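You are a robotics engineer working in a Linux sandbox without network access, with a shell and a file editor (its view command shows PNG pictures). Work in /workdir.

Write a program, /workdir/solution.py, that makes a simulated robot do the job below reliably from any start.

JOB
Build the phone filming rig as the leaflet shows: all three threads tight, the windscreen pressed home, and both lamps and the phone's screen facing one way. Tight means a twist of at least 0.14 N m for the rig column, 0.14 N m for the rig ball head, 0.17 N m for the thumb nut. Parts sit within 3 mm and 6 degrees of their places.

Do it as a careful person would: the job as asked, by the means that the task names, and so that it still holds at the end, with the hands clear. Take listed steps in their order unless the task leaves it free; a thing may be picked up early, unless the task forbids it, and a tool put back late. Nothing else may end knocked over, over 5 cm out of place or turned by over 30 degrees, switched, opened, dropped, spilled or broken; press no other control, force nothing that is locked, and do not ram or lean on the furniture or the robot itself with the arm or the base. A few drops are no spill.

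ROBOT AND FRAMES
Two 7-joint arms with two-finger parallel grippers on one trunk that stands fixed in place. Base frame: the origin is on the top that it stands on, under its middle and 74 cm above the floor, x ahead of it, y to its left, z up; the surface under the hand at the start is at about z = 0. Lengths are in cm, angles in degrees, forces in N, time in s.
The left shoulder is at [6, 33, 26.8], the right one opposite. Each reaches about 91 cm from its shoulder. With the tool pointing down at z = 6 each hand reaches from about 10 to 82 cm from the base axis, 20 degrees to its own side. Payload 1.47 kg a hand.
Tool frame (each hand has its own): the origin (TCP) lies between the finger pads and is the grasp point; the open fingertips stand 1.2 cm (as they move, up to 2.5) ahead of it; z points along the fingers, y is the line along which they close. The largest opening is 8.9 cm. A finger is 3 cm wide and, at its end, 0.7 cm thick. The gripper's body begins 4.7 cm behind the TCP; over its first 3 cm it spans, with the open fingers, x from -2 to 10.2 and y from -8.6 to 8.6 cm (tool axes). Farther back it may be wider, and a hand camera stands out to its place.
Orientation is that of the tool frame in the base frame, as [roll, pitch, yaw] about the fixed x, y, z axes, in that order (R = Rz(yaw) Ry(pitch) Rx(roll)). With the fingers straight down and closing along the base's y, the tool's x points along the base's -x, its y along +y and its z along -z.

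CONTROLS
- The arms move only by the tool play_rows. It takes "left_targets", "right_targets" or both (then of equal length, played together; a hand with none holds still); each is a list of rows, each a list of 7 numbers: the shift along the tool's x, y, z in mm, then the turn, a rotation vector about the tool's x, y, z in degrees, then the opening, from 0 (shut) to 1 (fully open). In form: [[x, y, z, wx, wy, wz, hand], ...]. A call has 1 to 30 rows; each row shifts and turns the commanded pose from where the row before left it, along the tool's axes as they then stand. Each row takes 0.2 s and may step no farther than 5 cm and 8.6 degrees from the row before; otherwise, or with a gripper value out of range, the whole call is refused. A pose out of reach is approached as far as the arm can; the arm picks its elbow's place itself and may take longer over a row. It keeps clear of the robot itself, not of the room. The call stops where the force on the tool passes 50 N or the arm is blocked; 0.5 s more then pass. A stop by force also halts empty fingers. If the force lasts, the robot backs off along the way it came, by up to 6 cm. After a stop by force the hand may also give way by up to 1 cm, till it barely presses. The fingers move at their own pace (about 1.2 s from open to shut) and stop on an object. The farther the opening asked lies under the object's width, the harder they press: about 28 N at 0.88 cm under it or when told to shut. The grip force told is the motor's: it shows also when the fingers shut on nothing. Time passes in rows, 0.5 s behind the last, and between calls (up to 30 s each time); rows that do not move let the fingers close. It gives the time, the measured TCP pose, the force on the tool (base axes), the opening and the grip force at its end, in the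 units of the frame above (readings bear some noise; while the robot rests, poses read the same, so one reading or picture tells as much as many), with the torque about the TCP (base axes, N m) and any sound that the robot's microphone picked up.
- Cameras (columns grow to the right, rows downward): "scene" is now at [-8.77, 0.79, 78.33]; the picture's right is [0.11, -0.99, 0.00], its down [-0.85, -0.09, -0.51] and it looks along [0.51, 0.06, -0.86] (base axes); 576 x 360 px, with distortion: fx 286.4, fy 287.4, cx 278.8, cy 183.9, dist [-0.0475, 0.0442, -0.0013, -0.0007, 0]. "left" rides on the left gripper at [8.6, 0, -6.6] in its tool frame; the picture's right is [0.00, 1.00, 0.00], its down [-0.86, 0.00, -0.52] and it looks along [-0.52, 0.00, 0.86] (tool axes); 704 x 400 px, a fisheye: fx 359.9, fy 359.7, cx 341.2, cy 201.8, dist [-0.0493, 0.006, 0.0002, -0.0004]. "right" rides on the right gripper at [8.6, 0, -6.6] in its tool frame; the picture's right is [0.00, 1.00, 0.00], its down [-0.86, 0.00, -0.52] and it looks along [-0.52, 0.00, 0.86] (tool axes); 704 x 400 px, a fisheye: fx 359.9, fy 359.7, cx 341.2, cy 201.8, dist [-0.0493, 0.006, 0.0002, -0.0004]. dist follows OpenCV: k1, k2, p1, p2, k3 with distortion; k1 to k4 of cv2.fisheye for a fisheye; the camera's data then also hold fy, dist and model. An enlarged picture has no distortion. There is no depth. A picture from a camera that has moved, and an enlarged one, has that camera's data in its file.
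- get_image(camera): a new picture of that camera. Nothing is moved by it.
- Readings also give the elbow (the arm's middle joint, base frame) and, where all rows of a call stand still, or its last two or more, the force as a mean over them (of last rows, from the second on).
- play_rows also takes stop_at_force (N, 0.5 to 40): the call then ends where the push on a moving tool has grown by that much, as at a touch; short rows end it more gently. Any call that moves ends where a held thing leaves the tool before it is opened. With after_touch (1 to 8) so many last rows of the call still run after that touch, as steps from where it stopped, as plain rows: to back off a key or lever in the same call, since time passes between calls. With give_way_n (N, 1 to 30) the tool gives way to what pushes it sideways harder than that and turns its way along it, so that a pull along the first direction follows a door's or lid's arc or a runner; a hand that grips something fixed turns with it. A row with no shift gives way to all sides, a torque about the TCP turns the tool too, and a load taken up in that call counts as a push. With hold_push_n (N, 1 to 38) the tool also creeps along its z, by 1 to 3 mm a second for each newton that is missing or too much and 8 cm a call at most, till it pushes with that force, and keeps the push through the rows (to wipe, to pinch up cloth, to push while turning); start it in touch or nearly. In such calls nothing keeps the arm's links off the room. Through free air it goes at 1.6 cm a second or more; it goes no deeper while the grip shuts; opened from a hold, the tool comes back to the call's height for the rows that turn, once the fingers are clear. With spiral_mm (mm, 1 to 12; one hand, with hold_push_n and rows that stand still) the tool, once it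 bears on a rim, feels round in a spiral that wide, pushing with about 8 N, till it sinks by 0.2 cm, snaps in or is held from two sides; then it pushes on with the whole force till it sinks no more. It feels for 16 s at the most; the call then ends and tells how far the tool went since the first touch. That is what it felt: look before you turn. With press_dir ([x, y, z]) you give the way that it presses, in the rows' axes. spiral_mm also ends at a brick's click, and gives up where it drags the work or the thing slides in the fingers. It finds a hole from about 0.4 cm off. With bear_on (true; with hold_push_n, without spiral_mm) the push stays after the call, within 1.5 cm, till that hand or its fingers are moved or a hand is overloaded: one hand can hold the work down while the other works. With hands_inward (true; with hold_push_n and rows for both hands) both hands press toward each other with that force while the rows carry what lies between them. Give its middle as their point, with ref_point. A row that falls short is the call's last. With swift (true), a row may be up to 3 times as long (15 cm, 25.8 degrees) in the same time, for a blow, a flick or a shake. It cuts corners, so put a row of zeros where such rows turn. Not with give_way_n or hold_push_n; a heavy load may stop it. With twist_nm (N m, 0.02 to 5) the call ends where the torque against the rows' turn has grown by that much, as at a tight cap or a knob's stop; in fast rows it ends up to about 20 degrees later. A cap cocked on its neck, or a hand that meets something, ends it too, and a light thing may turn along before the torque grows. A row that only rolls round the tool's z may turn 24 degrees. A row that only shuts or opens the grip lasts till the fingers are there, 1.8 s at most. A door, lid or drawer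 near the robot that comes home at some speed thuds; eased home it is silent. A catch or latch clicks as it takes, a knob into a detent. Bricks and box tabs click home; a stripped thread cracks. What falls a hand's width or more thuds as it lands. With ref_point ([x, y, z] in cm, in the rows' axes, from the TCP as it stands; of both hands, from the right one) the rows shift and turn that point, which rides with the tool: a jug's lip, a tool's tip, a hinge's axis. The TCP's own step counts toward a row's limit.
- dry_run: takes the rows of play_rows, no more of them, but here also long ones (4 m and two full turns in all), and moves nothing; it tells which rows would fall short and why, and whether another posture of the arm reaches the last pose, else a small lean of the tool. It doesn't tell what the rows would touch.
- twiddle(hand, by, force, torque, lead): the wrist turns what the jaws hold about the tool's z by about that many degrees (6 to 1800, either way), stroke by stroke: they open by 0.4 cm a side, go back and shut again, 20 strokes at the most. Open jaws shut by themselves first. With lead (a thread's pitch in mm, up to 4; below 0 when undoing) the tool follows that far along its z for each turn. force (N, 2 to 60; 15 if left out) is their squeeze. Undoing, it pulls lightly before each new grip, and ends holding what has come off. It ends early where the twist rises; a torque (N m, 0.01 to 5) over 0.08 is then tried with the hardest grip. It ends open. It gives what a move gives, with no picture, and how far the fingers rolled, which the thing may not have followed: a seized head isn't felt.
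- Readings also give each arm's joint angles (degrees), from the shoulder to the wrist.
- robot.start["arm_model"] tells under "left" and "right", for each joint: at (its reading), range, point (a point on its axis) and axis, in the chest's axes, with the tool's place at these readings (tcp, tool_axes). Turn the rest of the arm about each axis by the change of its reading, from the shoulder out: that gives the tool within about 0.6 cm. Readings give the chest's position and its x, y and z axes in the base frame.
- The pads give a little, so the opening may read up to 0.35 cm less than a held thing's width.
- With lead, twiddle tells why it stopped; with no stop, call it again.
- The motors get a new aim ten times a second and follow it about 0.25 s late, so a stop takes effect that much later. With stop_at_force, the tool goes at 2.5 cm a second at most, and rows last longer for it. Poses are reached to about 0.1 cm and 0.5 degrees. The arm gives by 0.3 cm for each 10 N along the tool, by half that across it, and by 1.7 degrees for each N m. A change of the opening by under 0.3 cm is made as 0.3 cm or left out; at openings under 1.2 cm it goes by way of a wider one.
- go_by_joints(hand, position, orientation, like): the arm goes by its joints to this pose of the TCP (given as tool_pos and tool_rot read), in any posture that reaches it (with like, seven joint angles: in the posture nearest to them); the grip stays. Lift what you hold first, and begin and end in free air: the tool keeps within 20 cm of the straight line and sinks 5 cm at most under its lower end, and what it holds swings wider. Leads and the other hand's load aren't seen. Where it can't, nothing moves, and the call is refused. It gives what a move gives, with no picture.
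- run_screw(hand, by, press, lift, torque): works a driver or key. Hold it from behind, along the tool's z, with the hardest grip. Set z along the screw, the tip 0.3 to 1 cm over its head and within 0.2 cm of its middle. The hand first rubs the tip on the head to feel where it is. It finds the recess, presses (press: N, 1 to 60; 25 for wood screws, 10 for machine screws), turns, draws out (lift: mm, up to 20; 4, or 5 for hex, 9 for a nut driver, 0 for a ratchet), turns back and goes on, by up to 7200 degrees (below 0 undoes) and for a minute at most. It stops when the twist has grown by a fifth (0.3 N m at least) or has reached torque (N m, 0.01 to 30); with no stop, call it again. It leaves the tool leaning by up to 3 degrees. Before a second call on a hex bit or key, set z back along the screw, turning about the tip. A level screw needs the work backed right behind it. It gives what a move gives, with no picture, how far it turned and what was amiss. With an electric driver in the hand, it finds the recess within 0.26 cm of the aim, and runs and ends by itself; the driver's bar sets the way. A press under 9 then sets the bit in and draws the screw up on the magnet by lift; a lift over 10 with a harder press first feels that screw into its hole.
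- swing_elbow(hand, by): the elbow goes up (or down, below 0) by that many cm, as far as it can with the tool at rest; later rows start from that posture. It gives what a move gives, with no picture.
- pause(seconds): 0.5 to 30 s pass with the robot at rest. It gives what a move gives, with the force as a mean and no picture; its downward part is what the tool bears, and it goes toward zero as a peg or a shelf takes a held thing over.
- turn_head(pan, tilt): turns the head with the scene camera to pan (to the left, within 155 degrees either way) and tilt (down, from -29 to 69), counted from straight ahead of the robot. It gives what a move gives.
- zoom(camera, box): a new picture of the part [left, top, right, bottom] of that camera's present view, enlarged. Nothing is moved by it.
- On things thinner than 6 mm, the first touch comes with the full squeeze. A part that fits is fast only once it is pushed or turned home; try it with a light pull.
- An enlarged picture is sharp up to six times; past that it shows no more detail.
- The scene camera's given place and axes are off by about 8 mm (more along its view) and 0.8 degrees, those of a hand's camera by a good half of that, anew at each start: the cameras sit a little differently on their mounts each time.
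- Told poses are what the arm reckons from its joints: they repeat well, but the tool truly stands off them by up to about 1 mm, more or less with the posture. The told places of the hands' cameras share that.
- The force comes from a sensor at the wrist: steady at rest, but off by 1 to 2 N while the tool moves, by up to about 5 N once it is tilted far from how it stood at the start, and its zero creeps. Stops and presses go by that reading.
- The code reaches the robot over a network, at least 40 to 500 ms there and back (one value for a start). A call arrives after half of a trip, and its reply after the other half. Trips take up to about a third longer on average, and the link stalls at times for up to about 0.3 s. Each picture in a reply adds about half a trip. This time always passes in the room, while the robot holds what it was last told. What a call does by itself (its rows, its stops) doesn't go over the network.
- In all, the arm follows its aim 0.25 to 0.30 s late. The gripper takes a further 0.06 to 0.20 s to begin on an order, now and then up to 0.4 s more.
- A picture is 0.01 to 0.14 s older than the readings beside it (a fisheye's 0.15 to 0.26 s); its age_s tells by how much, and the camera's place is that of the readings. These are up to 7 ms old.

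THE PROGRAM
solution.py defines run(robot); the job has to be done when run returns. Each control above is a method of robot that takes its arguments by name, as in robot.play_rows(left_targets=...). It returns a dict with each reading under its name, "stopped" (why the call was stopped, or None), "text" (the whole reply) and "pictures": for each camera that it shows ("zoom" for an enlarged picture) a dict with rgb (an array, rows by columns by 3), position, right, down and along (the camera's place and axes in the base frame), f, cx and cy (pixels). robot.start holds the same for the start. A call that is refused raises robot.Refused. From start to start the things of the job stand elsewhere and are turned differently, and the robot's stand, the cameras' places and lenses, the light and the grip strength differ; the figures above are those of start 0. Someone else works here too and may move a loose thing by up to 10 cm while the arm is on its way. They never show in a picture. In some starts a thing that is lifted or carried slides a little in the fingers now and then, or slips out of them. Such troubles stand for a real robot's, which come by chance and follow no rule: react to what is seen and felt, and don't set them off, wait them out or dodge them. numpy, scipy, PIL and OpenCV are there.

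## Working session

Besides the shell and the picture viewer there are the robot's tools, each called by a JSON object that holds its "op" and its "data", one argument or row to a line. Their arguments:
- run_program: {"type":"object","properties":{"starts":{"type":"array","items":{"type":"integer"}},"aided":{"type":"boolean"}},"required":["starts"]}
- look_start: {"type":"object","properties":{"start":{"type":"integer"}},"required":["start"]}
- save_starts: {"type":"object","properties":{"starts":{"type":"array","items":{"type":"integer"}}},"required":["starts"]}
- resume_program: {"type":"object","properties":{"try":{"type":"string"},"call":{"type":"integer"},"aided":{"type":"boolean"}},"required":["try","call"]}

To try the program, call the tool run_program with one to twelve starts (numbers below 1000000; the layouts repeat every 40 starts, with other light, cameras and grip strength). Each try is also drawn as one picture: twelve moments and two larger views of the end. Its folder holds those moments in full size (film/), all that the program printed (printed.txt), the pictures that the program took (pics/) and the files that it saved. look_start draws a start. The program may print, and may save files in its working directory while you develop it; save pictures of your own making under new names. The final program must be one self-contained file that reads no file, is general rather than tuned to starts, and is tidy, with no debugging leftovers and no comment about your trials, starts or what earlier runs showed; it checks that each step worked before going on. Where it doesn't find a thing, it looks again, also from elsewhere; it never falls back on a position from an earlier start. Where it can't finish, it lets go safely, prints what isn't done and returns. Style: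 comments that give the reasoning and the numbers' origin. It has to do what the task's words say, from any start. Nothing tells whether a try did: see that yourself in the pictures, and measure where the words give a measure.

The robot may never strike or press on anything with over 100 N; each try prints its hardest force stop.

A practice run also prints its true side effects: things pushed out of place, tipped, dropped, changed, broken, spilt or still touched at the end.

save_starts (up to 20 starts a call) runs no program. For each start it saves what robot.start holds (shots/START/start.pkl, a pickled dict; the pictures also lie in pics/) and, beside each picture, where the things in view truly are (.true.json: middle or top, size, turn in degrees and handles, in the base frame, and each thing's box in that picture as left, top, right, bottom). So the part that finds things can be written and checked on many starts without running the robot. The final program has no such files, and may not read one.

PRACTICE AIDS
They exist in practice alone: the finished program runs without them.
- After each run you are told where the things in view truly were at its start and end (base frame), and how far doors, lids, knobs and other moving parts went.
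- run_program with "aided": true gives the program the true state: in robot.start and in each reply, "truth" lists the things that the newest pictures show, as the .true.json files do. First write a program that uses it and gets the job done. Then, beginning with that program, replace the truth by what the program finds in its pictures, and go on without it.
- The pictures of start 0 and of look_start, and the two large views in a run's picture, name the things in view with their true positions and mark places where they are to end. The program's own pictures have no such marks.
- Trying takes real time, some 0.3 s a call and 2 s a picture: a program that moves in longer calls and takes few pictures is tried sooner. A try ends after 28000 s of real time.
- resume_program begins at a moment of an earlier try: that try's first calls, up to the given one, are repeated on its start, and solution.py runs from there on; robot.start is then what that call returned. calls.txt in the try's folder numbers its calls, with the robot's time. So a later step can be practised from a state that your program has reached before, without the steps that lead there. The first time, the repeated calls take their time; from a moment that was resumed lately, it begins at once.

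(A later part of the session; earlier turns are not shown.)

```bash
cd /workdir && cat src/45_grips.py src/48_survey.py
```

```text
# ---------------------------------------------------------------- where to grip, and with which hand

class Grip:
    """A way to hold a part: the tool's pose in the part's frame, and the part's width there, or its range."""

    def __init__(self, T, width, cost, by_edges=False):
        self.T, self.cost, self.by_edges = T, cost, by_edges
        self.least, self.width = np.min(width), np.max(width)
        self.open = min(self.width + (1.2 if self.width < 1 else 1.8), FULL_WIDTH)  # on the way there and back

    def holds(self, width):
        """Whether jaws that shut to this width have the part.  The pads give by up to 0.35 cm."""
        return self.least - min(0.45, self.least / 2) < width < self.width + 0.5


# Where the jaws can close on a part: a point that the pads are to cover, the axis of closing, the
# width there, how far the fingertips may reach past the point, and a cost for the poorer ones.
# Those that cost MAKESHIFT or more are only for getting a part out of an awkward spot.
# The foam squashes to about half, and the ball head's knob may or may not come between the jaws.
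MAKESHIFT = 3
HANDLES = {
    "column": [((0, 0, 4.6), "y", 2.4, 1.2, 0), ((0, 0, 2), "y", 2.4, 1.2, 3), ((0, 0, 3.35), "z", 6.7, 0.9, 4)],
    "ball head": [((0, 0, 5.75), "y", 3.95, 1.5, 0), ((0, 0, 1.9), "y", (3.5, 4.7), 1.2, 4), ((0, 0, 3.08), "z", 6.15, -0.5, 3)],
    "bar": [((x, 0, z), "y", 2.8, z - 0.3, abs(x) / 2 + 3 * (z - 0.8)) for x in (0, -3.5, 3.5) for z in (0.8, 1.3)],
    "nut": [((0, 0, 1.45), "y", 2.4, 0.8, 0), ((0, 0, 1.0), "y", 2.4, 0.3, 3)],
    "lamp": [((0, 0.1, 5.2), "x", 5.8, 1.0, 0), ((0, -0.1, 5.2), "y", (2.2, 2.8), 1.0, 0.5)],
    "cradle": [((0, 0.69, 5.8), "y", 0.42, 1.0, 0), ((0, 0.1, 5.2), "x", 8.1, 1.0, 3)],
    "microphone": [((0, 0, 6.0), "y", 1.9, 1.2, 0)],
    "windscreen": [((0, 0, 2.6), "y", (1.5, 3.4), 1.0, 0), ((0, 0, 2.35), "z", (2, 4.7), 1.0, 4)],
    "phone": [((0, 0, 13.0), "y", 0.86, 1.2, 0), *[((x, 0, z), "y", 0.86, 1.0, 3) for x in (-2.4, 2.4) for z in (3, 7.4, 12)]],
    "filter": [((0, 0, 5.6), "y", 0.3, 0.6, 0)],
}
# A flat part that has fallen is taken by its side edges, with the pads' lowest corners: at which
# height of the part, its width there, and the tool's tilts.  An upright tool would cover more than a filter's tab.
EDGES = {"phone": [(8.5, 7.2, (0, 25, 35, 45, 55))], "cradle": [(5.0, 8.1, (25, 35, 45, 55))],
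         "filter": [(5.9, 2.2, (25, 35, 45, 55)), (2.6, 5.1, (0, 25))]}
ROUND = ("column", "ball head", "nut", "windscreen")
# The turns about its z axis after which a part is the same again.
SPINS = {**{kind: range(0, 360, 30) for kind in ROUND}, "microphone": (0, 90, 180, 270), "bar": (0, 180),
         "filter": (0, 180), "lamp": (0,), "cradle": (0,), "phone": (0,)}


class Part(Body):
    def __init__(self, name):
        self.name, self.kind = name, "filter" if "filter" in name else name.rstrip(" 12")
        super().__init__(SHAPES[name.rstrip(" 12")], np.eye(4))
        self.spins = [turn("z", a) for a in SPINS.get(self.kind, (0,))]
        self.rests = [T for T in rests(self.shape, self.spins) if name not in RACK or T[2, 2] > -0.1]
        self.lost = True  # whether it has to be looked for
        self.askew = False  # whether it may lie on top of something, or lean on it
        self.on = None  # the part of the rig that carries it
        self.failed = []  # the moves that did not work out
        self.mistaken = []  # the poses at which a close look did not find it

    def stack(self):
        """The parts from the bottom up to this one."""
        return (self.on.stack() if self.on else []) + [self]

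    @property
    def fitted(self):
        return self.stack()[0].kind == "base"


def from_above(point, closing):
    """The tool at a point with this line of closing, and pointing down as well as it then can."""
    down = unit(closing * closing[2] - UP)
    return pose(point, np.column_stack([np.cross(closing, down), closing, down]))


def grips_for(part):
    """The grips that a part offers as it lies: jaws about level, and the tool at most 65 degrees from vertical."""
    grips, spins, T = [], part.spins, part.T
    if part.kind in ROUND and abs(T[2, 2]) < 0.97:
        spins = [turn("z", heading(T[2, :2]))]  # it lies or leans: the one spin that makes its y axis level
    for (point, axis, width, depth, cost), spin in itertools.product(HANDLES[part.kind], spins):
        for sign in (1, -1) if len(spins) == 1 else (1,):
            closing, widest = sign * (T @ spin)[:3, "xyz".index(axis)], np.max(width)
            for tilt in (0, -25, 25, -35, 35, -45, 45, -55, 55, -65, 65) if abs(closing[2]) < 0.6 else ():
                tool = from_above(apply(T @ spin, point), closing) @ turn("y", tilt) @ shift(z=depth - fingertip(widest))
                # The fingers stay 1.5 mm off the table, as long as enough of the pads still covers the point.
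                back = max(0.15 - box_floor(tool, gripper_boxes(widest)[:2]).min(), 0) / -tool[2, 2]
                if back < max(depth, 0) + 0.1:
                    grips.append(Grip(inv(T) @ tool @ shift(z=-back), width, cost + 4 * closing[2] ** 2))
    for z, width, tilts in EDGES.get(part.kind, ()) if lean(T) > 20 and abs(T[2, 0]) < 0.6 else ():
        for sign, tilt in itertools.product((1, -1), sorted({*tilts, *(-t for t in tilts)})):
            tool = from_above(apply(T, (0, 0, z)) + 0.1 * UP, sign * T[:3, 0]) @ turn("y", tilt)
            grips.append(Grip(inv(T) @ tool @ shift(1.5 * np.sign(tilt), 0, -fingertip(width)), width, MAKESHIFT, True))
    # A long part may be in the way of the gripper's body or camera.
    return [g for g in grips if box_distance(apply(inv(g.T), part.shape.cloud()[::4]), gripper_boxes(g.width)[8:]).min() > 0.8]


def presses_on(part):
    """Where the shut fingers can press on the middle of a part's top, as grips of no width."""
    over = apply(part.T, part.shape.centroid) + 10 * UP
    (depth,), _ = part.shape.cast(apply(inv(part.T), over), -part.T[None, 2, :3])
    tools = [shift(*(over - depth * UP)) @ turn("z", yaw) @ DOWN @ turn("y", tilt) @ shift(1.5 * np.sign(tilt), 0, -fingertip(0))
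             for yaw in range(0, 360, 30) for tilt in (0, -30, 30, -45, 45, -60, 60) if np.isfinite(depth)]
    return [Grip(inv(part.T) @ tool, 0, 0) for tool in tools]


def retreat(part, grip):
    """How far the tool has to back along its z axis till the open fingers are clear of the part."""
    c = apply(inv(grip.T), part.shape.cloud())
    between = (abs(c[:, 0]) < 2.2) & (abs(c[:, 1]) < grip.open / 2 + 2)
    return max(fingertip(grip.open) - c[between, 2].min(initial=9) + 1, 3)


class Move:
    """A plan: one hand takes a part by a grip and brings it to a goal."""

    def __init__(self, part, hand, grip, goal, cost, q):
        self.part, self.hand, self.grip, self.cost = part, hand, grip, cost
        self.start, self.goal, self.q = part.T, goal, q  # q: the arm's postures at these two

    def way_cost(self, room):
        """What the straight ways at both ends add to the cost: back along the tool, and upward with the part."""
        cost, arm = 0, self.hand.arm
        for T, q, rise in zip((self.start, self.goal), self.q, (3, 6.5)):
            tool = T @ self.grip.T
            poses = np.array([tool, tool @ shift(z=-retreat(self.part, self.grip) - 1), shift(z=rise) @ tool])
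            postures, arrived = arm.descend(poses, np.tile(q, (3, 1)), 12)
            gap = min(room.arm_gap(*stance, self.grip.open) for stance in zip(postures, poses))
            if not arrived.all() or gap < 1 or room.hand_gap(poses[1], self.grip.open) < 0.5:
                return np.inf
            cost += max(arm.strain(postures).max() - arm.strain(q), 0) + 2 * max(1 - gap / 5, 0) ** 2
        return cost


def stances(hand, room, poses, grips):
    """What it costs a hand to hold a part at each pose by the grip beside it, and the arm's postures."""
    cost, q = np.full(len(grips), np.inf), np.zeros((len(grips), 7))
    for i, (T, grip) in enumerate(zip(poses, grips)):
        tool = T @ grip.T
        if tool[2, 2] > -0.4 or box_floor(tool, gripper_boxes(grip.width)[:4]).min() < 0.1:
            continue
        wide, narrow = room.hand_gap(tool, grip.open), room.hand_gap(tool, grip.width)
        if wide > 0.15 and narrow > 0.15:
            gap = min(wide, room.hand_gap(tool @ shift(z=-3), grip.open), room.hand_gap(tool @ shift(z=-7), grip.open))
            if gap > 0.15:
                cost[i] = 2 * max(1 - gap / 2.5, 0) ** 2
    good = np.nonzero(np.isfinite(cost))[0]
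    if len(good):
        q[good], strain = hand.arm.solve([poses[i] @ grips[i].T for i in good])
        cost[good] += strain
    return cost, q


def plan_move(job, part, goals, upright_tool=False, offer=grips_for):
    """The easiest move that brings the part to one of the goals, which differ only in yaw; or None."""
    grips = [g for g in offer(part) if (goals[0] @ g.T)[2, 2] < (-0.995 if upright_tool else -0.4)
             and not (upright_tool and g.cost >= MAKESHIFT)]
    options = []
    for hand in job.hands:
        room = hand.room(without=[part], planning=True)
        take, q_take = stances(hand, room, [part.T] * len(grips), grips)
        for i, grip in enumerate(grips):  # what has failed is tried again only when little else is left
            take[i] += grip.cost + sum(1 + 2 * (apart(m.grip.T, grip.T)[1] < 20) for m in part.failed
                                       if m.hand is hand and apart(m.start, part.T)[0] < 1.5)
        best = [i for i in np.argsort(take)[:max(8, 72 // len(goals))] if np.isfinite(take[i])]
        # Where the fingers would meet the table first, the part is let go up to 7 mm above it.
        pairs = [(i, shift(z=np.clip(0.15 - box_floor(goal @ grips[i].T, gripper_boxes(grips[i].width)[:4]).min(), 0, 0.7)) @ goal)
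                 for i, goal in itertools.product(best, goals)]
        give, q_give = stances(hand, room, [T for _, T in pairs], [grips[i] for i, _ in pairs])
        for (i, goal), cost, q in zip(pairs, give, q_give):
            tilts = (part.T @ grips[i].T)[2, 2] + (goal @ grips[i].T)[2, 2] + 2
            total = take[i] + cost + 2 * tilts + 0.1 * abs(q - q_take[i]).max() + 6 * (goal - goals[0])[2, 3]
            if np.isfinite(total):
                options.append((Move(part, hand, grips[i], goal, total, (q_take[i], q)), room))
    best, least = None, np.inf
    for move, room in sorted(options, key=lambda o: o[0].cost)[:60]:
        if move.cost < least - 0.1:
            move.cost += move.way_cost(room)
            if move.cost < least:
                best, least = move, move.cost
    return best


# ---------------------------------------------------------------- surveying the table

# Where the left camera looks down from; the right one mirrors it.  At this height the gripper
# passes over the leaflet and the partition, and the views overlap on all of the table.
STATIONS = ((14, 68, 52), (34, 44, 52), (36, 10, 52), (20, 12, 52))
MORE_STATIONS = ((24, 56, 50), (46, 28, 50), (44, -8, 50), (26, -6, 50), (14, 14, 50))
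# The big things come first, so that a small one is not taken for a piece of them.
BY_SIZE = ("bar", "phone", "lamp 1", "lamp 2", "cradle", "ball head", "microphone", "column", "windscreen",
           "orange filter", "white filter", "nut")
# What a part may fall onto: the table, the rack, the base or a filter's slot, and the phone's slot.
LEVELS = (0, 2.6, 1.6, 0.6)


def tour(job, stations):
    """Wide pictures from both hands, each as (hand, view, the robot's balls)."""
    shots = []
    for hand, side in zip(job.hands, (1, -1)):
        hand.set_width(FULL_WIDTH)
        for x, y, z in stations:
            shot = hand.look_down([(x, side * y, z)])
            if shot:
                shots.append((hand, *shot))
    return shots


def sightings_of(shots):
    """Shots as sightings, by the cameras' mounts as they are known by now."""
    for hand, view, _ in shots:
        view.T = view.told @ hand.mount
        if hand.table_colour is None:
            hand.table_colour = table_colour([v for h, v, _ in shots if h is hand])
    return [Sighting(view, hand.table_colour, balls) for hand, view, balls in shots]


def map_table(job, sightings):
    """The grid points within the outline of the bare table, but for those under the robot."""
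    bare = cv2.morphologyEx((Chart(sightings, []).layer(0)[1] > 0.8).astype(np.uint8), cv2.MORPH_OPEN, np.ones((3, 3)))
    _, labels, stats, _ = cv2.connectedComponentsWithStats(bare)
    largest = labels == 1 + stats[1:, cv2.CC_STAT_AREA].argmax()
    table = cv2.fillConvexPoly(np.zeros_like(bare), cv2.convexHull(cv2.findNonZero(largest.astype(np.uint8))), 1) > 0
    for foot in [np.zeros(3)] + [hand.arm.shoulder for hand in job.hands]:
        table &= np.linalg.norm(GRID - foot[:2], axis=2) > 8
    return table


def partition_behind(leaflet, table):
    """The partition stands along that edge of the table which the leaflet has its back to."""
    points = np.concatenate([GRID[table], apply(leaflet.T, leaflet.shape.all_corners)[:, :2]])
    middle, back = points.mean(0), heading(leaflet.T[:3, 1])
    distance, yaw = min((((points - middle) @ turn("z", a)[:2, 0]).max(), a) for a in back + np.arange(-20, 21))
    return Body(PARTITION, shift(*middle) @ turn("z", yaw - 90) @ shift(y=distance))


def find_furniture(job, sightings):
    """Finds the leaflet, the partition, the base and the rack with its things; whether all were there."""
    job.table, job.fixed = map_table(job, sightings), []
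    full_rack = joined([Body(EMPTY_RACK, np.eye(4))] + [Body(SHAPES[name], T) for name, T in RACK.items()]).shape
    found = []
    for shape, spins in ((LEAFLET, 1), (SHAPES["base"], 360), (full_rack, 1)):
        chart = Chart(sightings, found[:], ~job.table)
        if job.calibrated:
            score, T = chart.find(shape, [np.eye(4)], spins)
        else:  # the views may be a cm apart as yet, so that only the colours count
            score, T = chart.guesses(shape, np.eye(4), 360 / spins, 1)[0]
            score -= 0.5
        note("furniture", score, T[:2, 3] if T is not None else None)
        if score < 0.35:
            return False
        found.append(Body(shape, shift(*T[:2, 3]) @ turn("z", heading(T[:3, 0]))))
    leaflet, base, rack = found
    if leaflet.T[:2, 1] @ (leaflet.T - base.T)[:2, 3] < 0:  # it faces the work
        leaflet.T = leaflet.T @ turn("z", 180)
    job.fixed = [leaflet, Body(EMPTY_RACK, rack.T), partition_behind(leaflet, job.table)]
    for name, T in {"base": base.T, **{name: rack.T @ T for name, T in RACK.items()}}.items():
        job.parts[name].T, job.parts[name].lost = T, False
    return True


def search(job, sightings, least, fallen=False):
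    """Looks for the lost parts in these sightings; whether none is left."""
    off_table = cv2.dilate(job.table.astype(np.uint8), np.ones((17, 17))) == 0  # shadows can eat into its outline
    for part in (job.parts[name] for name in BY_SIZE):
        if part.lost:
            far = 0.008 * np.linalg.norm(GRID - part.middle()[:2], axis=2) if fallen else 0  # it seldom rolls far
            chart = Chart(sightings, job.bodies(), off_table + far, part.mistaken)
            poses = [shift(z=z) @ T for z in (LEVELS if fallen else [0]) for T in part.rests]
            score, T = chart.find(part.shape, poses, 360 if part.kind in ROUND else len(part.spins))
            note("search", part.name, score, T[:3, 3] if T is not None else None, lean(T) if T is not None else None)
            part.askew = fallen and (score < 0.75 or apply(T, part.shape.all_corners)[:, 2].min() > 0.35)
            if fallen and score < 0.85:
                loose, askew = chart.find_askew(part.shape, poses)
                note("askew", loose, apply(askew, part.shape.middle), askew[2, :3])
                if loose > score + 0.08:  # with more freedom any fit gets a little better
                    score, T, part.askew = loose, askew, True
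            if score <= least:
                continue
            if part.kind == "phone" and T[2, 1] < 0.5:
                # Its screen looks the same from both ends.  It topples over its lower edge, or else keeps its heading.
                T = min(T, Body(part.shape, T).flipped("y"),
                        key=lambda A: np.linalg.norm((A - part.T)[:3, 3]) - 10 * A[:3, 2] @ part.T[:3, 2])
            part.T, part.lost = T, False
    return not any(part.lost for part in job.parts.values())


def survey(job):
    """Finds all things, and calibrates both cameras on the way."""
    job.floor = 36  # the partition's height, until it is known where things stand
    for hand in job.hands:
        hand.go(shift(z=max(job.floor + 8 - hand.T[2, 3], 1)) @ hand.T, 3.5)
    shots = tour(job, STATIONS)
    if not find_furniture(job, sightings_of(shots)):
        shots += tour(job, MORE_STATIONS)
        if not find_furniture(job, sightings_of(shots)):
            raise Trouble("the leaflet, the base or the rack can't be found")
    job.floor = 6  # the fingertips then pass over the parts, which are not known yet
    base = job.parts["base"]
    for hand in job.hands:
        hand.claim_room()
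        calibrate(hand, base, [b for b in job.bodies() if b is not base])
    job.calibrated, sightings = True, sightings_of(shots)
    if not (find_furniture(job, sightings) and search(job, sightings, 0.6)):
        sightings = sightings_of(shots + tour(job, MORE_STATIONS))
        if not find_furniture(job, sightings):
            raise Trouble("the leaflet, the base or the rack can't be found")
        search(job, sightings, 0.45)
    job.floor = 0


def review(job, sightings):
    """Checks that the rig and the loose parts are where they were; gives the parts that are not."""
    rig = [part for part in job.parts.values() if part.fitted]
    whole = joined(rig)
    chart = Chart(sightings, [b for b in job.bodies() if b not in rig], ~job.table)
    score, T = chart.confirm(whole.shape, whole.T)
    note("review rig", score)
    if score is not None and score < 0.5:
        score, T = max((score, T), chart.find(whole.shape, [np.eye(4)], 1 if job.parts["bar"].fitted else 360),
                       key=lambda found: found[0])
    if score is not None and score > 0.4:
        move_along(rig, shift(*T[:2, 3]) @ turn("z", heading(T[:3, 0])) @ inv(whole.T))
    gone = []
    for part in job.parts.values():
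        if part.fitted or part.lost:
            continue
        if any(T is part.T for T in part.mistaken):
            gone.append(part)
        elif part.name not in RACK:  # seen from above, these are too thin to be sure of
            score, T = Chart(sightings, [b for b in job.bodies() if b is not part]).confirm(part.shape, part.T)
            note("review", part.name, score)
            if score is not None and score < 0.35:
                gone.append(part)
    return gone


def look_again(job, point):
    """Looks round a point for what has been moved or dropped, and then, if need be, all over the table."""
    hand = min(job.hands, key=lambda h: abs(np.linalg.norm((point - h.arm.shoulder)[:2]) - 42))
    hand.set_width(FULL_WIDTH)
    way = pose(point * [1, 1, 0]) @ turn("z", heading(point - hand.arm.shoulder))
    near = [hand.look_down([apply(way, (x * share, y * share, z)) for share in (1, 0.4) for z in (42, 52)])
            for x, y in ((-8, 14), (-8, -14), (8, 0))]
    shots, doubtful = [(hand, *shot) for shot in near if shot], set()
    for stations, least in (((), 0.6), (STATIONS, 0.55), (MORE_STATIONS, 0.4)):
        shots += tour(job, stations) if stations else []
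        if shots:
            sightings = sightings_of(shots)
            for part in review(job, sightings):
                part.lost = True
                doubtful.add(part)
            if search(job, sightings, least, fallen=True):
                return
    for part in doubtful:  # it is nowhere else, so a close look will tell
        part.lost = False
```

```bash
cd /workdir && cat src/50_plan.py src/60_handle.py
```

```text
# ---------------------------------------------------------------- the order of work

# The leaflet's steps: a part, the part that takes it, its seat there, and how far above that seat
# the two first meet.  Seen from the front, the white lamp and the phone are on the left.
Step = collections.namedtuple("Step", "part on seat entry")
STEPS = (
    Step("column", "base", shift(z=2.0), 0.76),
    Step("ball head", "column", shift(z=6.0), 0.76),
    Step("bar", "ball head", shift(z=6.15), 1.75),
    Step("nut", "ball head", shift(z=7.35), 0.59),
    *[Step(name, "bar", shift(x, 0, 1.2), 1.2) for name, x in zip(("lamp 1", "cradle", "microphone", "lamp 2"), PEGS)],
    Step("windscreen", "microphone", shift(z=4.5), 3.1),
    Step("white filter", "lamp 1", shift(0, -1.2, 2.0), 4.7),
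    Step("phone", "cradle", shift(z=2.2), 4.8),
    Step("orange filter", "lamp 2", shift(0, -1.2, 2.0), 4.7),
)
# Leaning fingers that hold a filter by its edges meet the lamp early, and it slides the last bit by itself.
LAST_SLIDE = 1.8


def place_of(job, step):
    """Where a step's part belongs.  The bar may point any way, and sets the way for the rest."""
    T = job.parts[step.on].T @ step.seat
    return shift(*T[:3, 3]) @ turn("z", job.bar_yaw) if step.part == "bar" else T


@contextlib.contextmanager
def imagined(poses):
    """Lets a plan be made as if some parts were at these poses."""
    real = {part: part.T for part in poses}
    try:
        for part, T in poses.items():
            part.T = T
        yield
    finally:
        for part, T in real.items():
            part.T = T


def rig_before(job, last=None):
    """The poses that the parts still to be fitted before a step will have by then."""
    poses = {}
    for step in itertools.takewhile(lambda s: s is not last, STEPS):
        if not job.parts[step.part].fitted:
            with imagined(poses):
                place = place_of(job, step)
            poses[job.parts[step.part]] = place
    return poses


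def plan_step(job, step, upright_tool=True):
    """The move that will fit a step's part when its turn has come, or None."""
    part = job.parts[step.part]
    with imagined(rig_before(job, step)):
        place = upright(place_of(job, step))
        if part.kind == "filter" and lean(part.T) > 20:
            place = shift(z=LAST_SLIDE) @ place
        return plan_move(job, part, [place @ spin for spin in part.spins], upright_tool)


def choose_bar_yaw(job):
    """The rig is to face as the leaflet does, unless the hands could then not bring the rack's things to it."""
    lamps = [job.parts[name] for name in ("lamp 1", "lamp 2")]
    for swing in (0, 25, -25, 50, -50, 90, 0):
        job.bar_yaw = heading(job.fixed[0].T[:3, 0]) + swing
        if all(plan_step(job, step) for step in STEPS if step.part in RACK):
            break
    if not any(lamp.lost for lamp in lamps):  # each lamp goes to the nearer end
        lamps[0].T, lamps[1].T = sorted((lamp.T for lamp in lamps), key=lambda T: T[:, 3] @ turn("z", job.bar_yaw)[:, 0])


def spot_costs(job, part):
    """For each point of the grid: how poor a spot it is for the part, and the room there once the rig is finished."""
    things = [b for b in job.bodies() if b is not part] + [Body(p.shape, T) for p, T in rig_before(job).items()]
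    cells = ((np.concatenate([b.cloud() for b in things])[:, :2] - GRID[0, 0]) / CELL).round().astype(int)
    free = job.table.astype(np.uint8)
    free[tuple(cells[((cells >= 0) & (cells < free.shape)).all(1)].T)] = 0
    clearance = cv2.distanceTransform(free, cv2.DIST_L2, 5) * CELL
    # An arm works best from 30 to 55 cm off its shoulder, and 12 cm of room suit any grip.
    reach = np.min([abs(np.linalg.norm(GRID - hand.arm.shoulder[:2], axis=2) - 42) for hand in job.hands], 0)
    cost = (0.3 * np.maximum(12 - clearance, 0) + 0.15 * np.maximum(reach - 12, 0) + 0.15 * np.maximum(20 - GRID[..., 0], 0)
            + 0.02 * sum(np.linalg.norm(GRID - body.middle()[:2], axis=2) for body in (part, job.parts["base"])))
    return cost, clearance


def free_spots(job, part, count=12):
    """Spots on the table with room for a hand all round; the best first."""
    cost, clearance = spot_costs(job, part)
    cost[clearance < 5.5] = np.inf
    for _ in range(count):
        spot = GRID[np.unravel_index(cost.argmin(), cost.shape)]
        if np.isfinite(cost.min()):
            yield shift(*spot)
        cost[np.linalg.norm(GRID - spot, axis=2) < 9] = np.inf


def plan_shift(job, part, attitudes, then, good):
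    """A move that sets the part on a free spot, such that `then` finds a plan afterwards; or None.

    `attitudes` gives the poses to choose from at a spot.  The move's cost takes in that of the
    plan after it, and the search ends early if it is as low as `good`.
    """
    room, found = job.hands[0].room(without=[part], planning=True), []
    for spot in free_spots(job, part):
        goals = [T for T in attitudes(spot) if room.load_gap(Body(part.shape, T)) > 2]
        move = plan_move(job, part, goals) if goals else None
        if move:
            with imagined({part: move.goal}):
                after = then()
            if after:
                move.cost += after.cost + 0.2 * len(found)
                found.append(move)
                if move.cost < good or len(found) == 3:
                    break
    return min(found, key=lambda m: m.cost, default=None)


def plan_laying(job, part, then):
    """A move that lays the part on a free spot with its top toward a shoulder, such that `then` finds a plan; or None."""
    spins = [turn("z", a) for a in range(0, 360, 3)] if part.kind in ROUND and lean(part.T) < 160 else part.spins
    rest = max((T @ spin for T in part.rests if abs(T[2, 2]) < 0.7 for spin in spins), key=lambda T: T[2, :3] @ part.T[2, :3])
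    rest = turn("z", -heading(rest[:3, 2])) @ shift(*-apply(rest, part.shape.middle)[:2]) @ rest

    def lying(spot):
        return [spot @ turn("z", heading(hand.arm.shoulder - spot[:3, 3]) + a) @ rest
                for hand in job.hands for a in (0, 30, -30)]

    return plan_shift(job, part, lying, then, 4)


def plan_standing(job, part, then):
    """The first of the moves that stand the part on a free spot, such that `then` finds a plan; or None.

    A lying part is stood up with a tool that leans 45 degrees one way and then the other.  That is
    easy only if its top points at the shoulder, so it may first have to be laid down that way round.
    """
    def stand():
        return plan_shift(job, part, lambda spot: [spot @ turn("z", a) for a in range(0, 360, 30)], then, 3.5)

    direct = stand()
    if lean(part.T) < 45 or direct and direct.cost < 4:
        return direct
    laid = plan_laying(job, part, stand)
    return laid if laid and (not direct or laid.cost + 1 < direct.cost) else direct


def plan_drag(job, part):
    """For a low part that no grip gets at: a move that drags it toward the open with the fingertips on it, or None."""
    if np.ptp(part.cloud()[:, 2]) > 4.5:
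        return None
    cost, clearance = spot_costs(job, part)
    way = GRID - part.middle()[:2]
    length = np.linalg.norm(way, axis=2)
    cost = np.where((length > 4) & (length < 16) & (clearance > 3), cost + 0.05 * length, np.inf)
    room = job.hands[0].room(without=[part], planning=True)
    tightest = min(room.load_gap(part), 0.5) - 0.2
    for _ in range(16):
        if not np.isfinite(cost.min()):
            break
        best = way[np.unravel_index(cost.argmin(), cost.shape)]
        cost[np.linalg.norm(way - best, axis=2) < 4] = np.inf
        poses = [shift(*best * share) @ part.T for share in np.linspace(0, 1, 12)]
        if all(room.load_gap(Body(part.shape, T)) > tightest for T in poses):
            presses = [g for g in presses_on(part) if all(room.hand_gap(T @ g.T, 0) > 0.5 for T in poses[::2])]
            move = plan_move(job, part, poses[-1:], offer=lambda _: presses)
            if move:
                return move
    return None


def plan_preparation(job, step):
    """The next move that is needed before the step's part can be fitted from straight above, or None.

    A part that lies, or that the rig will overhang, is stood on a free spot.  If a neighbour leaves
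    no room for the fingers, that one is moved first.  A flat part can't stand, and goes in with a leaning tool.
    """
    part = job.parts[step.part]
    if part.lost or plan_step(job, step):
        return None
    if part.name in RACK:
        leaning = functools.partial(plan_step, job, step, upright_tool=False)
        return None if lean(part.T) < 20 or leaning() else plan_laying(job, part, leaning) or plan_drag(job, part)

    def plan_part():
        return plan_step(job, step) or plan_standing(job, part, lambda: plan_step(job, step))

    move = plan_part()
    loose = [p for p in job.parts.values() if not (p.fitted or p.lost or p is part or p.name in RACK)]
    for other in sorted(loose, key=lambda p: np.linalg.norm(p.middle() - part.middle()))[:3]:
        if not move:
            with imagined({other: shift(z=-100)}):
                helps = plan_part()
            move = helps and plan_standing(job, other, plan_part)
    return move or plan_drag(job, part)


# ---------------------------------------------------------------- taking, carrying and letting go

def corners(*bodies):
    return np.concatenate([apply(b.T, b.shape.all_corners) for b in bodies])


def measure(job, parts, views, sigma):
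    """Fits parts that rest together.  `sigma`: along the table, upward, in lean and in yaw."""
    along, up, tilt, yaw = sigma
    body = joined(parts) if len(parts) > 1 else parts[0]
    others = [b for b in job.bodies() if b not in parts and all(b is not hand.held for hand in job.hands)]
    fit = Fit(views, body, others, pose(body.middle()), [along, along, up, tilt, tilt, yaw])
    note("measure", parts[-1].name, len(views), fit, fit.newest)
    return fit


def locate(job, parts, views, sigma, least):
    """Corrects the pose of these parts and of all that they carry, if the newest view bears it out."""
    fit = measure(job, parts, views, sigma)
    if fit.newest < least:
        parts[-1].mistaken.append(parts[-1].T)
        raise Trouble(f"the {parts[-1].name} isn't where it was", parts[-1].middle())
    move_along([p for p in job.parts.values() if parts[0] in p.stack()], fit.T @ inv(parts[0].T))
    return fit.quality


def look_from_the_side(hand, part, tool):
    """A view of a part from over a pose of the tool, with the wrist rolled aside; in a list, empty if there is none."""
    roll = -hand.arm.roll_sense * np.sign(hand.arm.solve([tool], hand.q)[0][0, 6] or 1)  # toward the middle of its range
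    poses = [tool @ shift(z=-extra) @ turn("z", a * roll) for a in (110, -110, 70, -70, 0) for extra in (4, 9)]
    return [hand.look(corners(part), 2)] if hand.go_to_first(poses) else []


def check_way_round(job, hand, part, views):
    """Some parts have much the same outline end for end or back to front, so the colours have to agree as well."""
    chart = Chart([Sighting(view, hand.table_colour, POST) for view in views], [b for b in job.bodies() if b is not part])
    poses = [part.T, part.reversed()]
    if part.kind == "phone":  # only the lenses on its back tell which end is its top
        back_shows = any(apply(inv(part.T), view.eye)[1] > 3 for view in views)
        poses[1:] = [part.flipped(axis) for axis in ("zy" if back_shows else "z")]
    (present, _), *others = (chart.confirm(part.shape, T) for T in poses)
    score, T = max(others, key=lambda found: found[0] or 0)
    note("way round", present, [s for s, _ in others])
    if score and score > (present or 1) + 0.04:
        part.T = T
        raise Trouble(f"the {part.name} is the other way round")


def feel_for_support(hand, grip):
    """Sets the fingertips so that, once shut, they end half a mm over what a flat part lies on."""
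    advance = (fingertip(grip.width) - fingertip(grip.open)) * -hand.T[2, 2]
    hand.slide(shift(z=-advance - 0.8) @ hand.T, 0.04, stop_at_force=3)
    note("support", box_floor(hand.T, gripper_boxes(grip.open)[:2]), hand.rest())
    hand.go(shift(z=advance + 0.05) @ hand.T, 0.2)


def take(job, move):
    """Grips a part and lifts it.  One picture can't tell depth well, so it is first seen from two sides."""
    part, hand, grip = move.part, move.hand, move.grip
    hand.claim_room()
    hand.set_width(grip.open)
    before = grip.T @ shift(z=-retreat(part, grip))
    views = look_from_the_side(hand, part, part.T @ before)
    doubt = 4 if part.askew else 1  # the table tells a part's height and lean better than a picture does
    roughly, finely = (0.6, 0.1 * doubt, doubt, part.yaw_for(0.4)), (0.2, 0.15, 0.5 * doubt, part.yaw_for(0.1))
    if views:
        locate(job, [part], views, roughly, 0.55)
    hand.travel(part.T @ before, move.q[0])
    views.append(hand.look(corners(part), 1.5))
    seen = locate(job, [part], views, finely if len(views) > 1 else roughly, 0.6)
    if part.kind == "phone" and part.failed or seen < 0.9 and (len(part.spins) == 1 or lean(part.T) > 45):
        check_way_round(job, hand, part, views)
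    hand.go(part.T @ before)
    if not hand.approach(part.T @ grip.T, 0.5, 5):
        raise Trouble(f"the fingers met something at the {part.name}", part.middle())
    if grip.by_edges:
        feel_for_support(hand, grip)
    hand.set_width(0)
    note("width", hand.width, hand.reading("grip_force"), hand.force)
    if not grip.holds(hand.width):
        hand.set_width(grip.open)
        raise Trouble(f"the fingers missed the {part.name}", part.middle())
    hand.held, hand.grip, hand.origin = part, grip, part.T
    hand.hold, hand.depth_error = inv(hand.T) @ part.T, None
    check_hold(job, hand)
    if not hand.slide(shift(z=3) @ hand.T, 0.4, stop_at_force=12):  # the heaviest part weighs 2.2 N
        raise Trouble(f"the {part.name} is caught on something", part.middle())


def check_hold(job, hand):
    """Measures how the part sits in the fingers, in which it may have slid or tipped.

    The first picture is taken while the part's place is still known from two sides.  What that
    picture gets wrong in depth is taken out of the later ones.
    """
    part = hand.held
    view = hand.look(corners(part), 1.5)
    body = Body(part.shape, part.T)
    if part.kind == "windscreen":  # the foam is squashed between the jaws
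        squash = inv(hand.hold) @ np.diag([1, min(hand.width / hand.grip.width, 1), 1, 1]) @ hand.hold
        body.shape = Shape(*[(colour, apply(squash, c)) for colour, c in zip(part.shape.colours, part.shape.corners)])
    pads, others = hand.T @ shift(z=fingertip(hand.width) - 1), [b for b in job.bodies() if b is not part]
    fit = Fit([view], body, others, pads, [0.2, 0.15, 0.25, 0.7, 1.5, 1.0])
    if fit.quality < 0.85:
        loose = Fit([view], body, others, pads, [0.5, 0.1, 0.6, 0.7, 8, 1.0])
        fit = loose if loose.quality > fit.quality + 0.05 else fit
    note("hold", part.name, fit, hand.depth_error, hand.width)
    if fit.quality < 0.5:  # nothing is learnt, and the sense of touch has to do
        return
    sight = unit(part.middle() - view.eye)
    if hand.depth_error is None:
        hand.depth_error = (apply(fit.T, part.shape.middle) - part.middle()) @ sight
    part.T = shift(*(-hand.depth_error * sight)) @ fit.T
    hand.hold = inv(hand.T) @ part.T


def open_hand(hand):
    hand.held = None
    hand.set_width(hand.grip.open)


def draw_back(hand, part):
    hand.go(hand.T @ shift(z=-retreat(part, hand.grip) - 1), 1.0)


def check_rest(job, hand, part):
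    """Checks that a part that has been let go is at its pose, to 3 mm and 4 degrees."""
    def is_off(fit):
        return (fit.quality < 0.55 or np.linalg.norm(apply(fit.T, part.shape.middle) - part.middle()) > 0.3
                or apart(fit.T, part.T)[1] > 4)

    views = [hand.look(corners(part), 2)]
    if is_off(measure(job, [part], views, (0.2, 0.2, 1, 2))):
        views += look_from_the_side(hand, part, hand.T)
        fit = measure(job, [part], views, (0.4, 0.4, 4, 4))
        if is_off(fit):
            part.T, part.lost = fit.T, fit.quality < 0.55
            raise Trouble(f"the {part.name} doesn't sit as it should", part.middle())


def put_down(job, hand, goal, posture):
    """Sets the held part on the table, or back where it was."""
    part = hand.held
    hand.travel(shift(z=5) @ goal @ inv(hand.hold), posture)
    check_hold(job, hand)
    tool = goal @ inv(hand.hold)
    if hand.approach(shift(z=0.6) @ tool, 0.5, 5):
        hand.slide(shift(z=-0.5) @ tool, 0.05, stop_at_force=2.5)
    elif goal is not hand.origin:
        raise Trouble("something is in the way on the table", goal[:3, 3])
    note("put down", (hand.T - tool)[:3, 3], hand.force)
    open_hand(hand)
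    part.T = goal
    if goal is not hand.origin:
        part.T, part.askew = shift(z=-corners(part)[:, 2].min()) @ goal, False
    draw_back(hand, part)
    locate(job, [part], [hand.look(corners(part), 1.5)], (0.3, 0.1, 0.5, 3), 0.55)


def set_aside(job, hand):
    """Lowers the held part, just as it hangs, on any free spot that the hand can reach.  It may topple there."""
    part = hand.held
    lowered = shift(*-part.middle()[:2], 4 - corners(part)[:, 2].min()) @ hand.T
    hand.go_to_first([spot @ turn("z", a) @ lowered for spot in free_spots(job, part) for a in range(0, 360, 60)] + [hand.T])
    hand.slide(shift(z=-corners(part)[:, 2].min() - 1) @ hand.T, 0.15, stop_at_force=4)
    open_hand(hand)
    draw_back(hand, part)
    part.mistaken.append(part.T)


def drag(job, move):
    """Presses on a part with the shut fingers and draws it along.  Rubber holds better than the table does."""
    part, hand = move.part, move.hand
    hand.claim_room()
    hand.set_width(0)
    tool = shift(z=0.7) @ part.T @ move.grip.T
    hand.travel(tool @ shift(z=-3), move.q[0])
    if hand.approach(tool, 0.5, 5) and not hand.slide(shift(z=-1.4) @ tool, 0.04, stop_at_force=3):
        before = hand.T
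        hand.go(shift(z=-0.1) @ hand.T)  # some 4 N more, by the arm's give
        note("drag", hand.rest(), (hand.T - tool)[2, 3] + 0.7)
        hand.slide(shift(*(move.goal - part.T)[:2, 3]) @ hand.T, 0.5, stop_at_force=12)
        note("dragged", hand.rest(), (hand.T - before)[:3, 3])
        part.T = shift(*(hand.T - before)[:2, 3]) @ part.T
        hand.go(shift(z=0.8) @ hand.T)
    hand.go(hand.T @ shift(z=-4), 1.0)
    part.mistaken.append(part.T)
    look_again(job, part.middle())


def line_up(job, step, move):
    """Brings the held part over its seat, both being measured with the same camera; gives its goal."""
    hand, receiver = move.hand, job.parts[step.on]
    # The screwed stand is one piece, and its wide foot tells best where its axis is.
    receivers = receiver.stack() if receiver.kind in ROUND + ("base",) else [receiver]
    spin, above, views = inv(upright(place_of(job, step))) @ move.goal, shift(z=step.entry + 0.8), []
    spin = turn("z", heading(spin[:3, 0]))
    for side in (1, -1):  # the held part hides what is right under it
        tool = above @ place_of(job, step) @ spin @ inv(hand.hold)
        if hand.go_to_first([tool @ shift(-4, side * y, -z) for y in (7, 4) for z in (2, 5, 8, 11)]):
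            views.append(hand.look(corners(*receivers), 1.5))
            views[-1].gripper = joined([views[-1].gripper, move.part])
    if not views:
        raise NoWay(f"the {receiver.name} can't be looked at")
    sigma = {"bar": (0.25, 0.15, 0.2, 2.5), "lamp": (0.25, 0.15, 0.4, 2), "cradle": (0.25, 0.15, 0.4, 2),
             "microphone": (0.25, 0.15, 0.4, 2)}.get(receiver.kind, (0.3, 0.15, 0.02, 0.01))
    locate(job, receivers, views, sigma, 0.5)
    goal = place_of(job, step) @ spin
    hand.travel(shift(z=1) @ above @ goal @ inv(hand.hold), move.q[1])
    check_hold(job, hand)
    return goal
```

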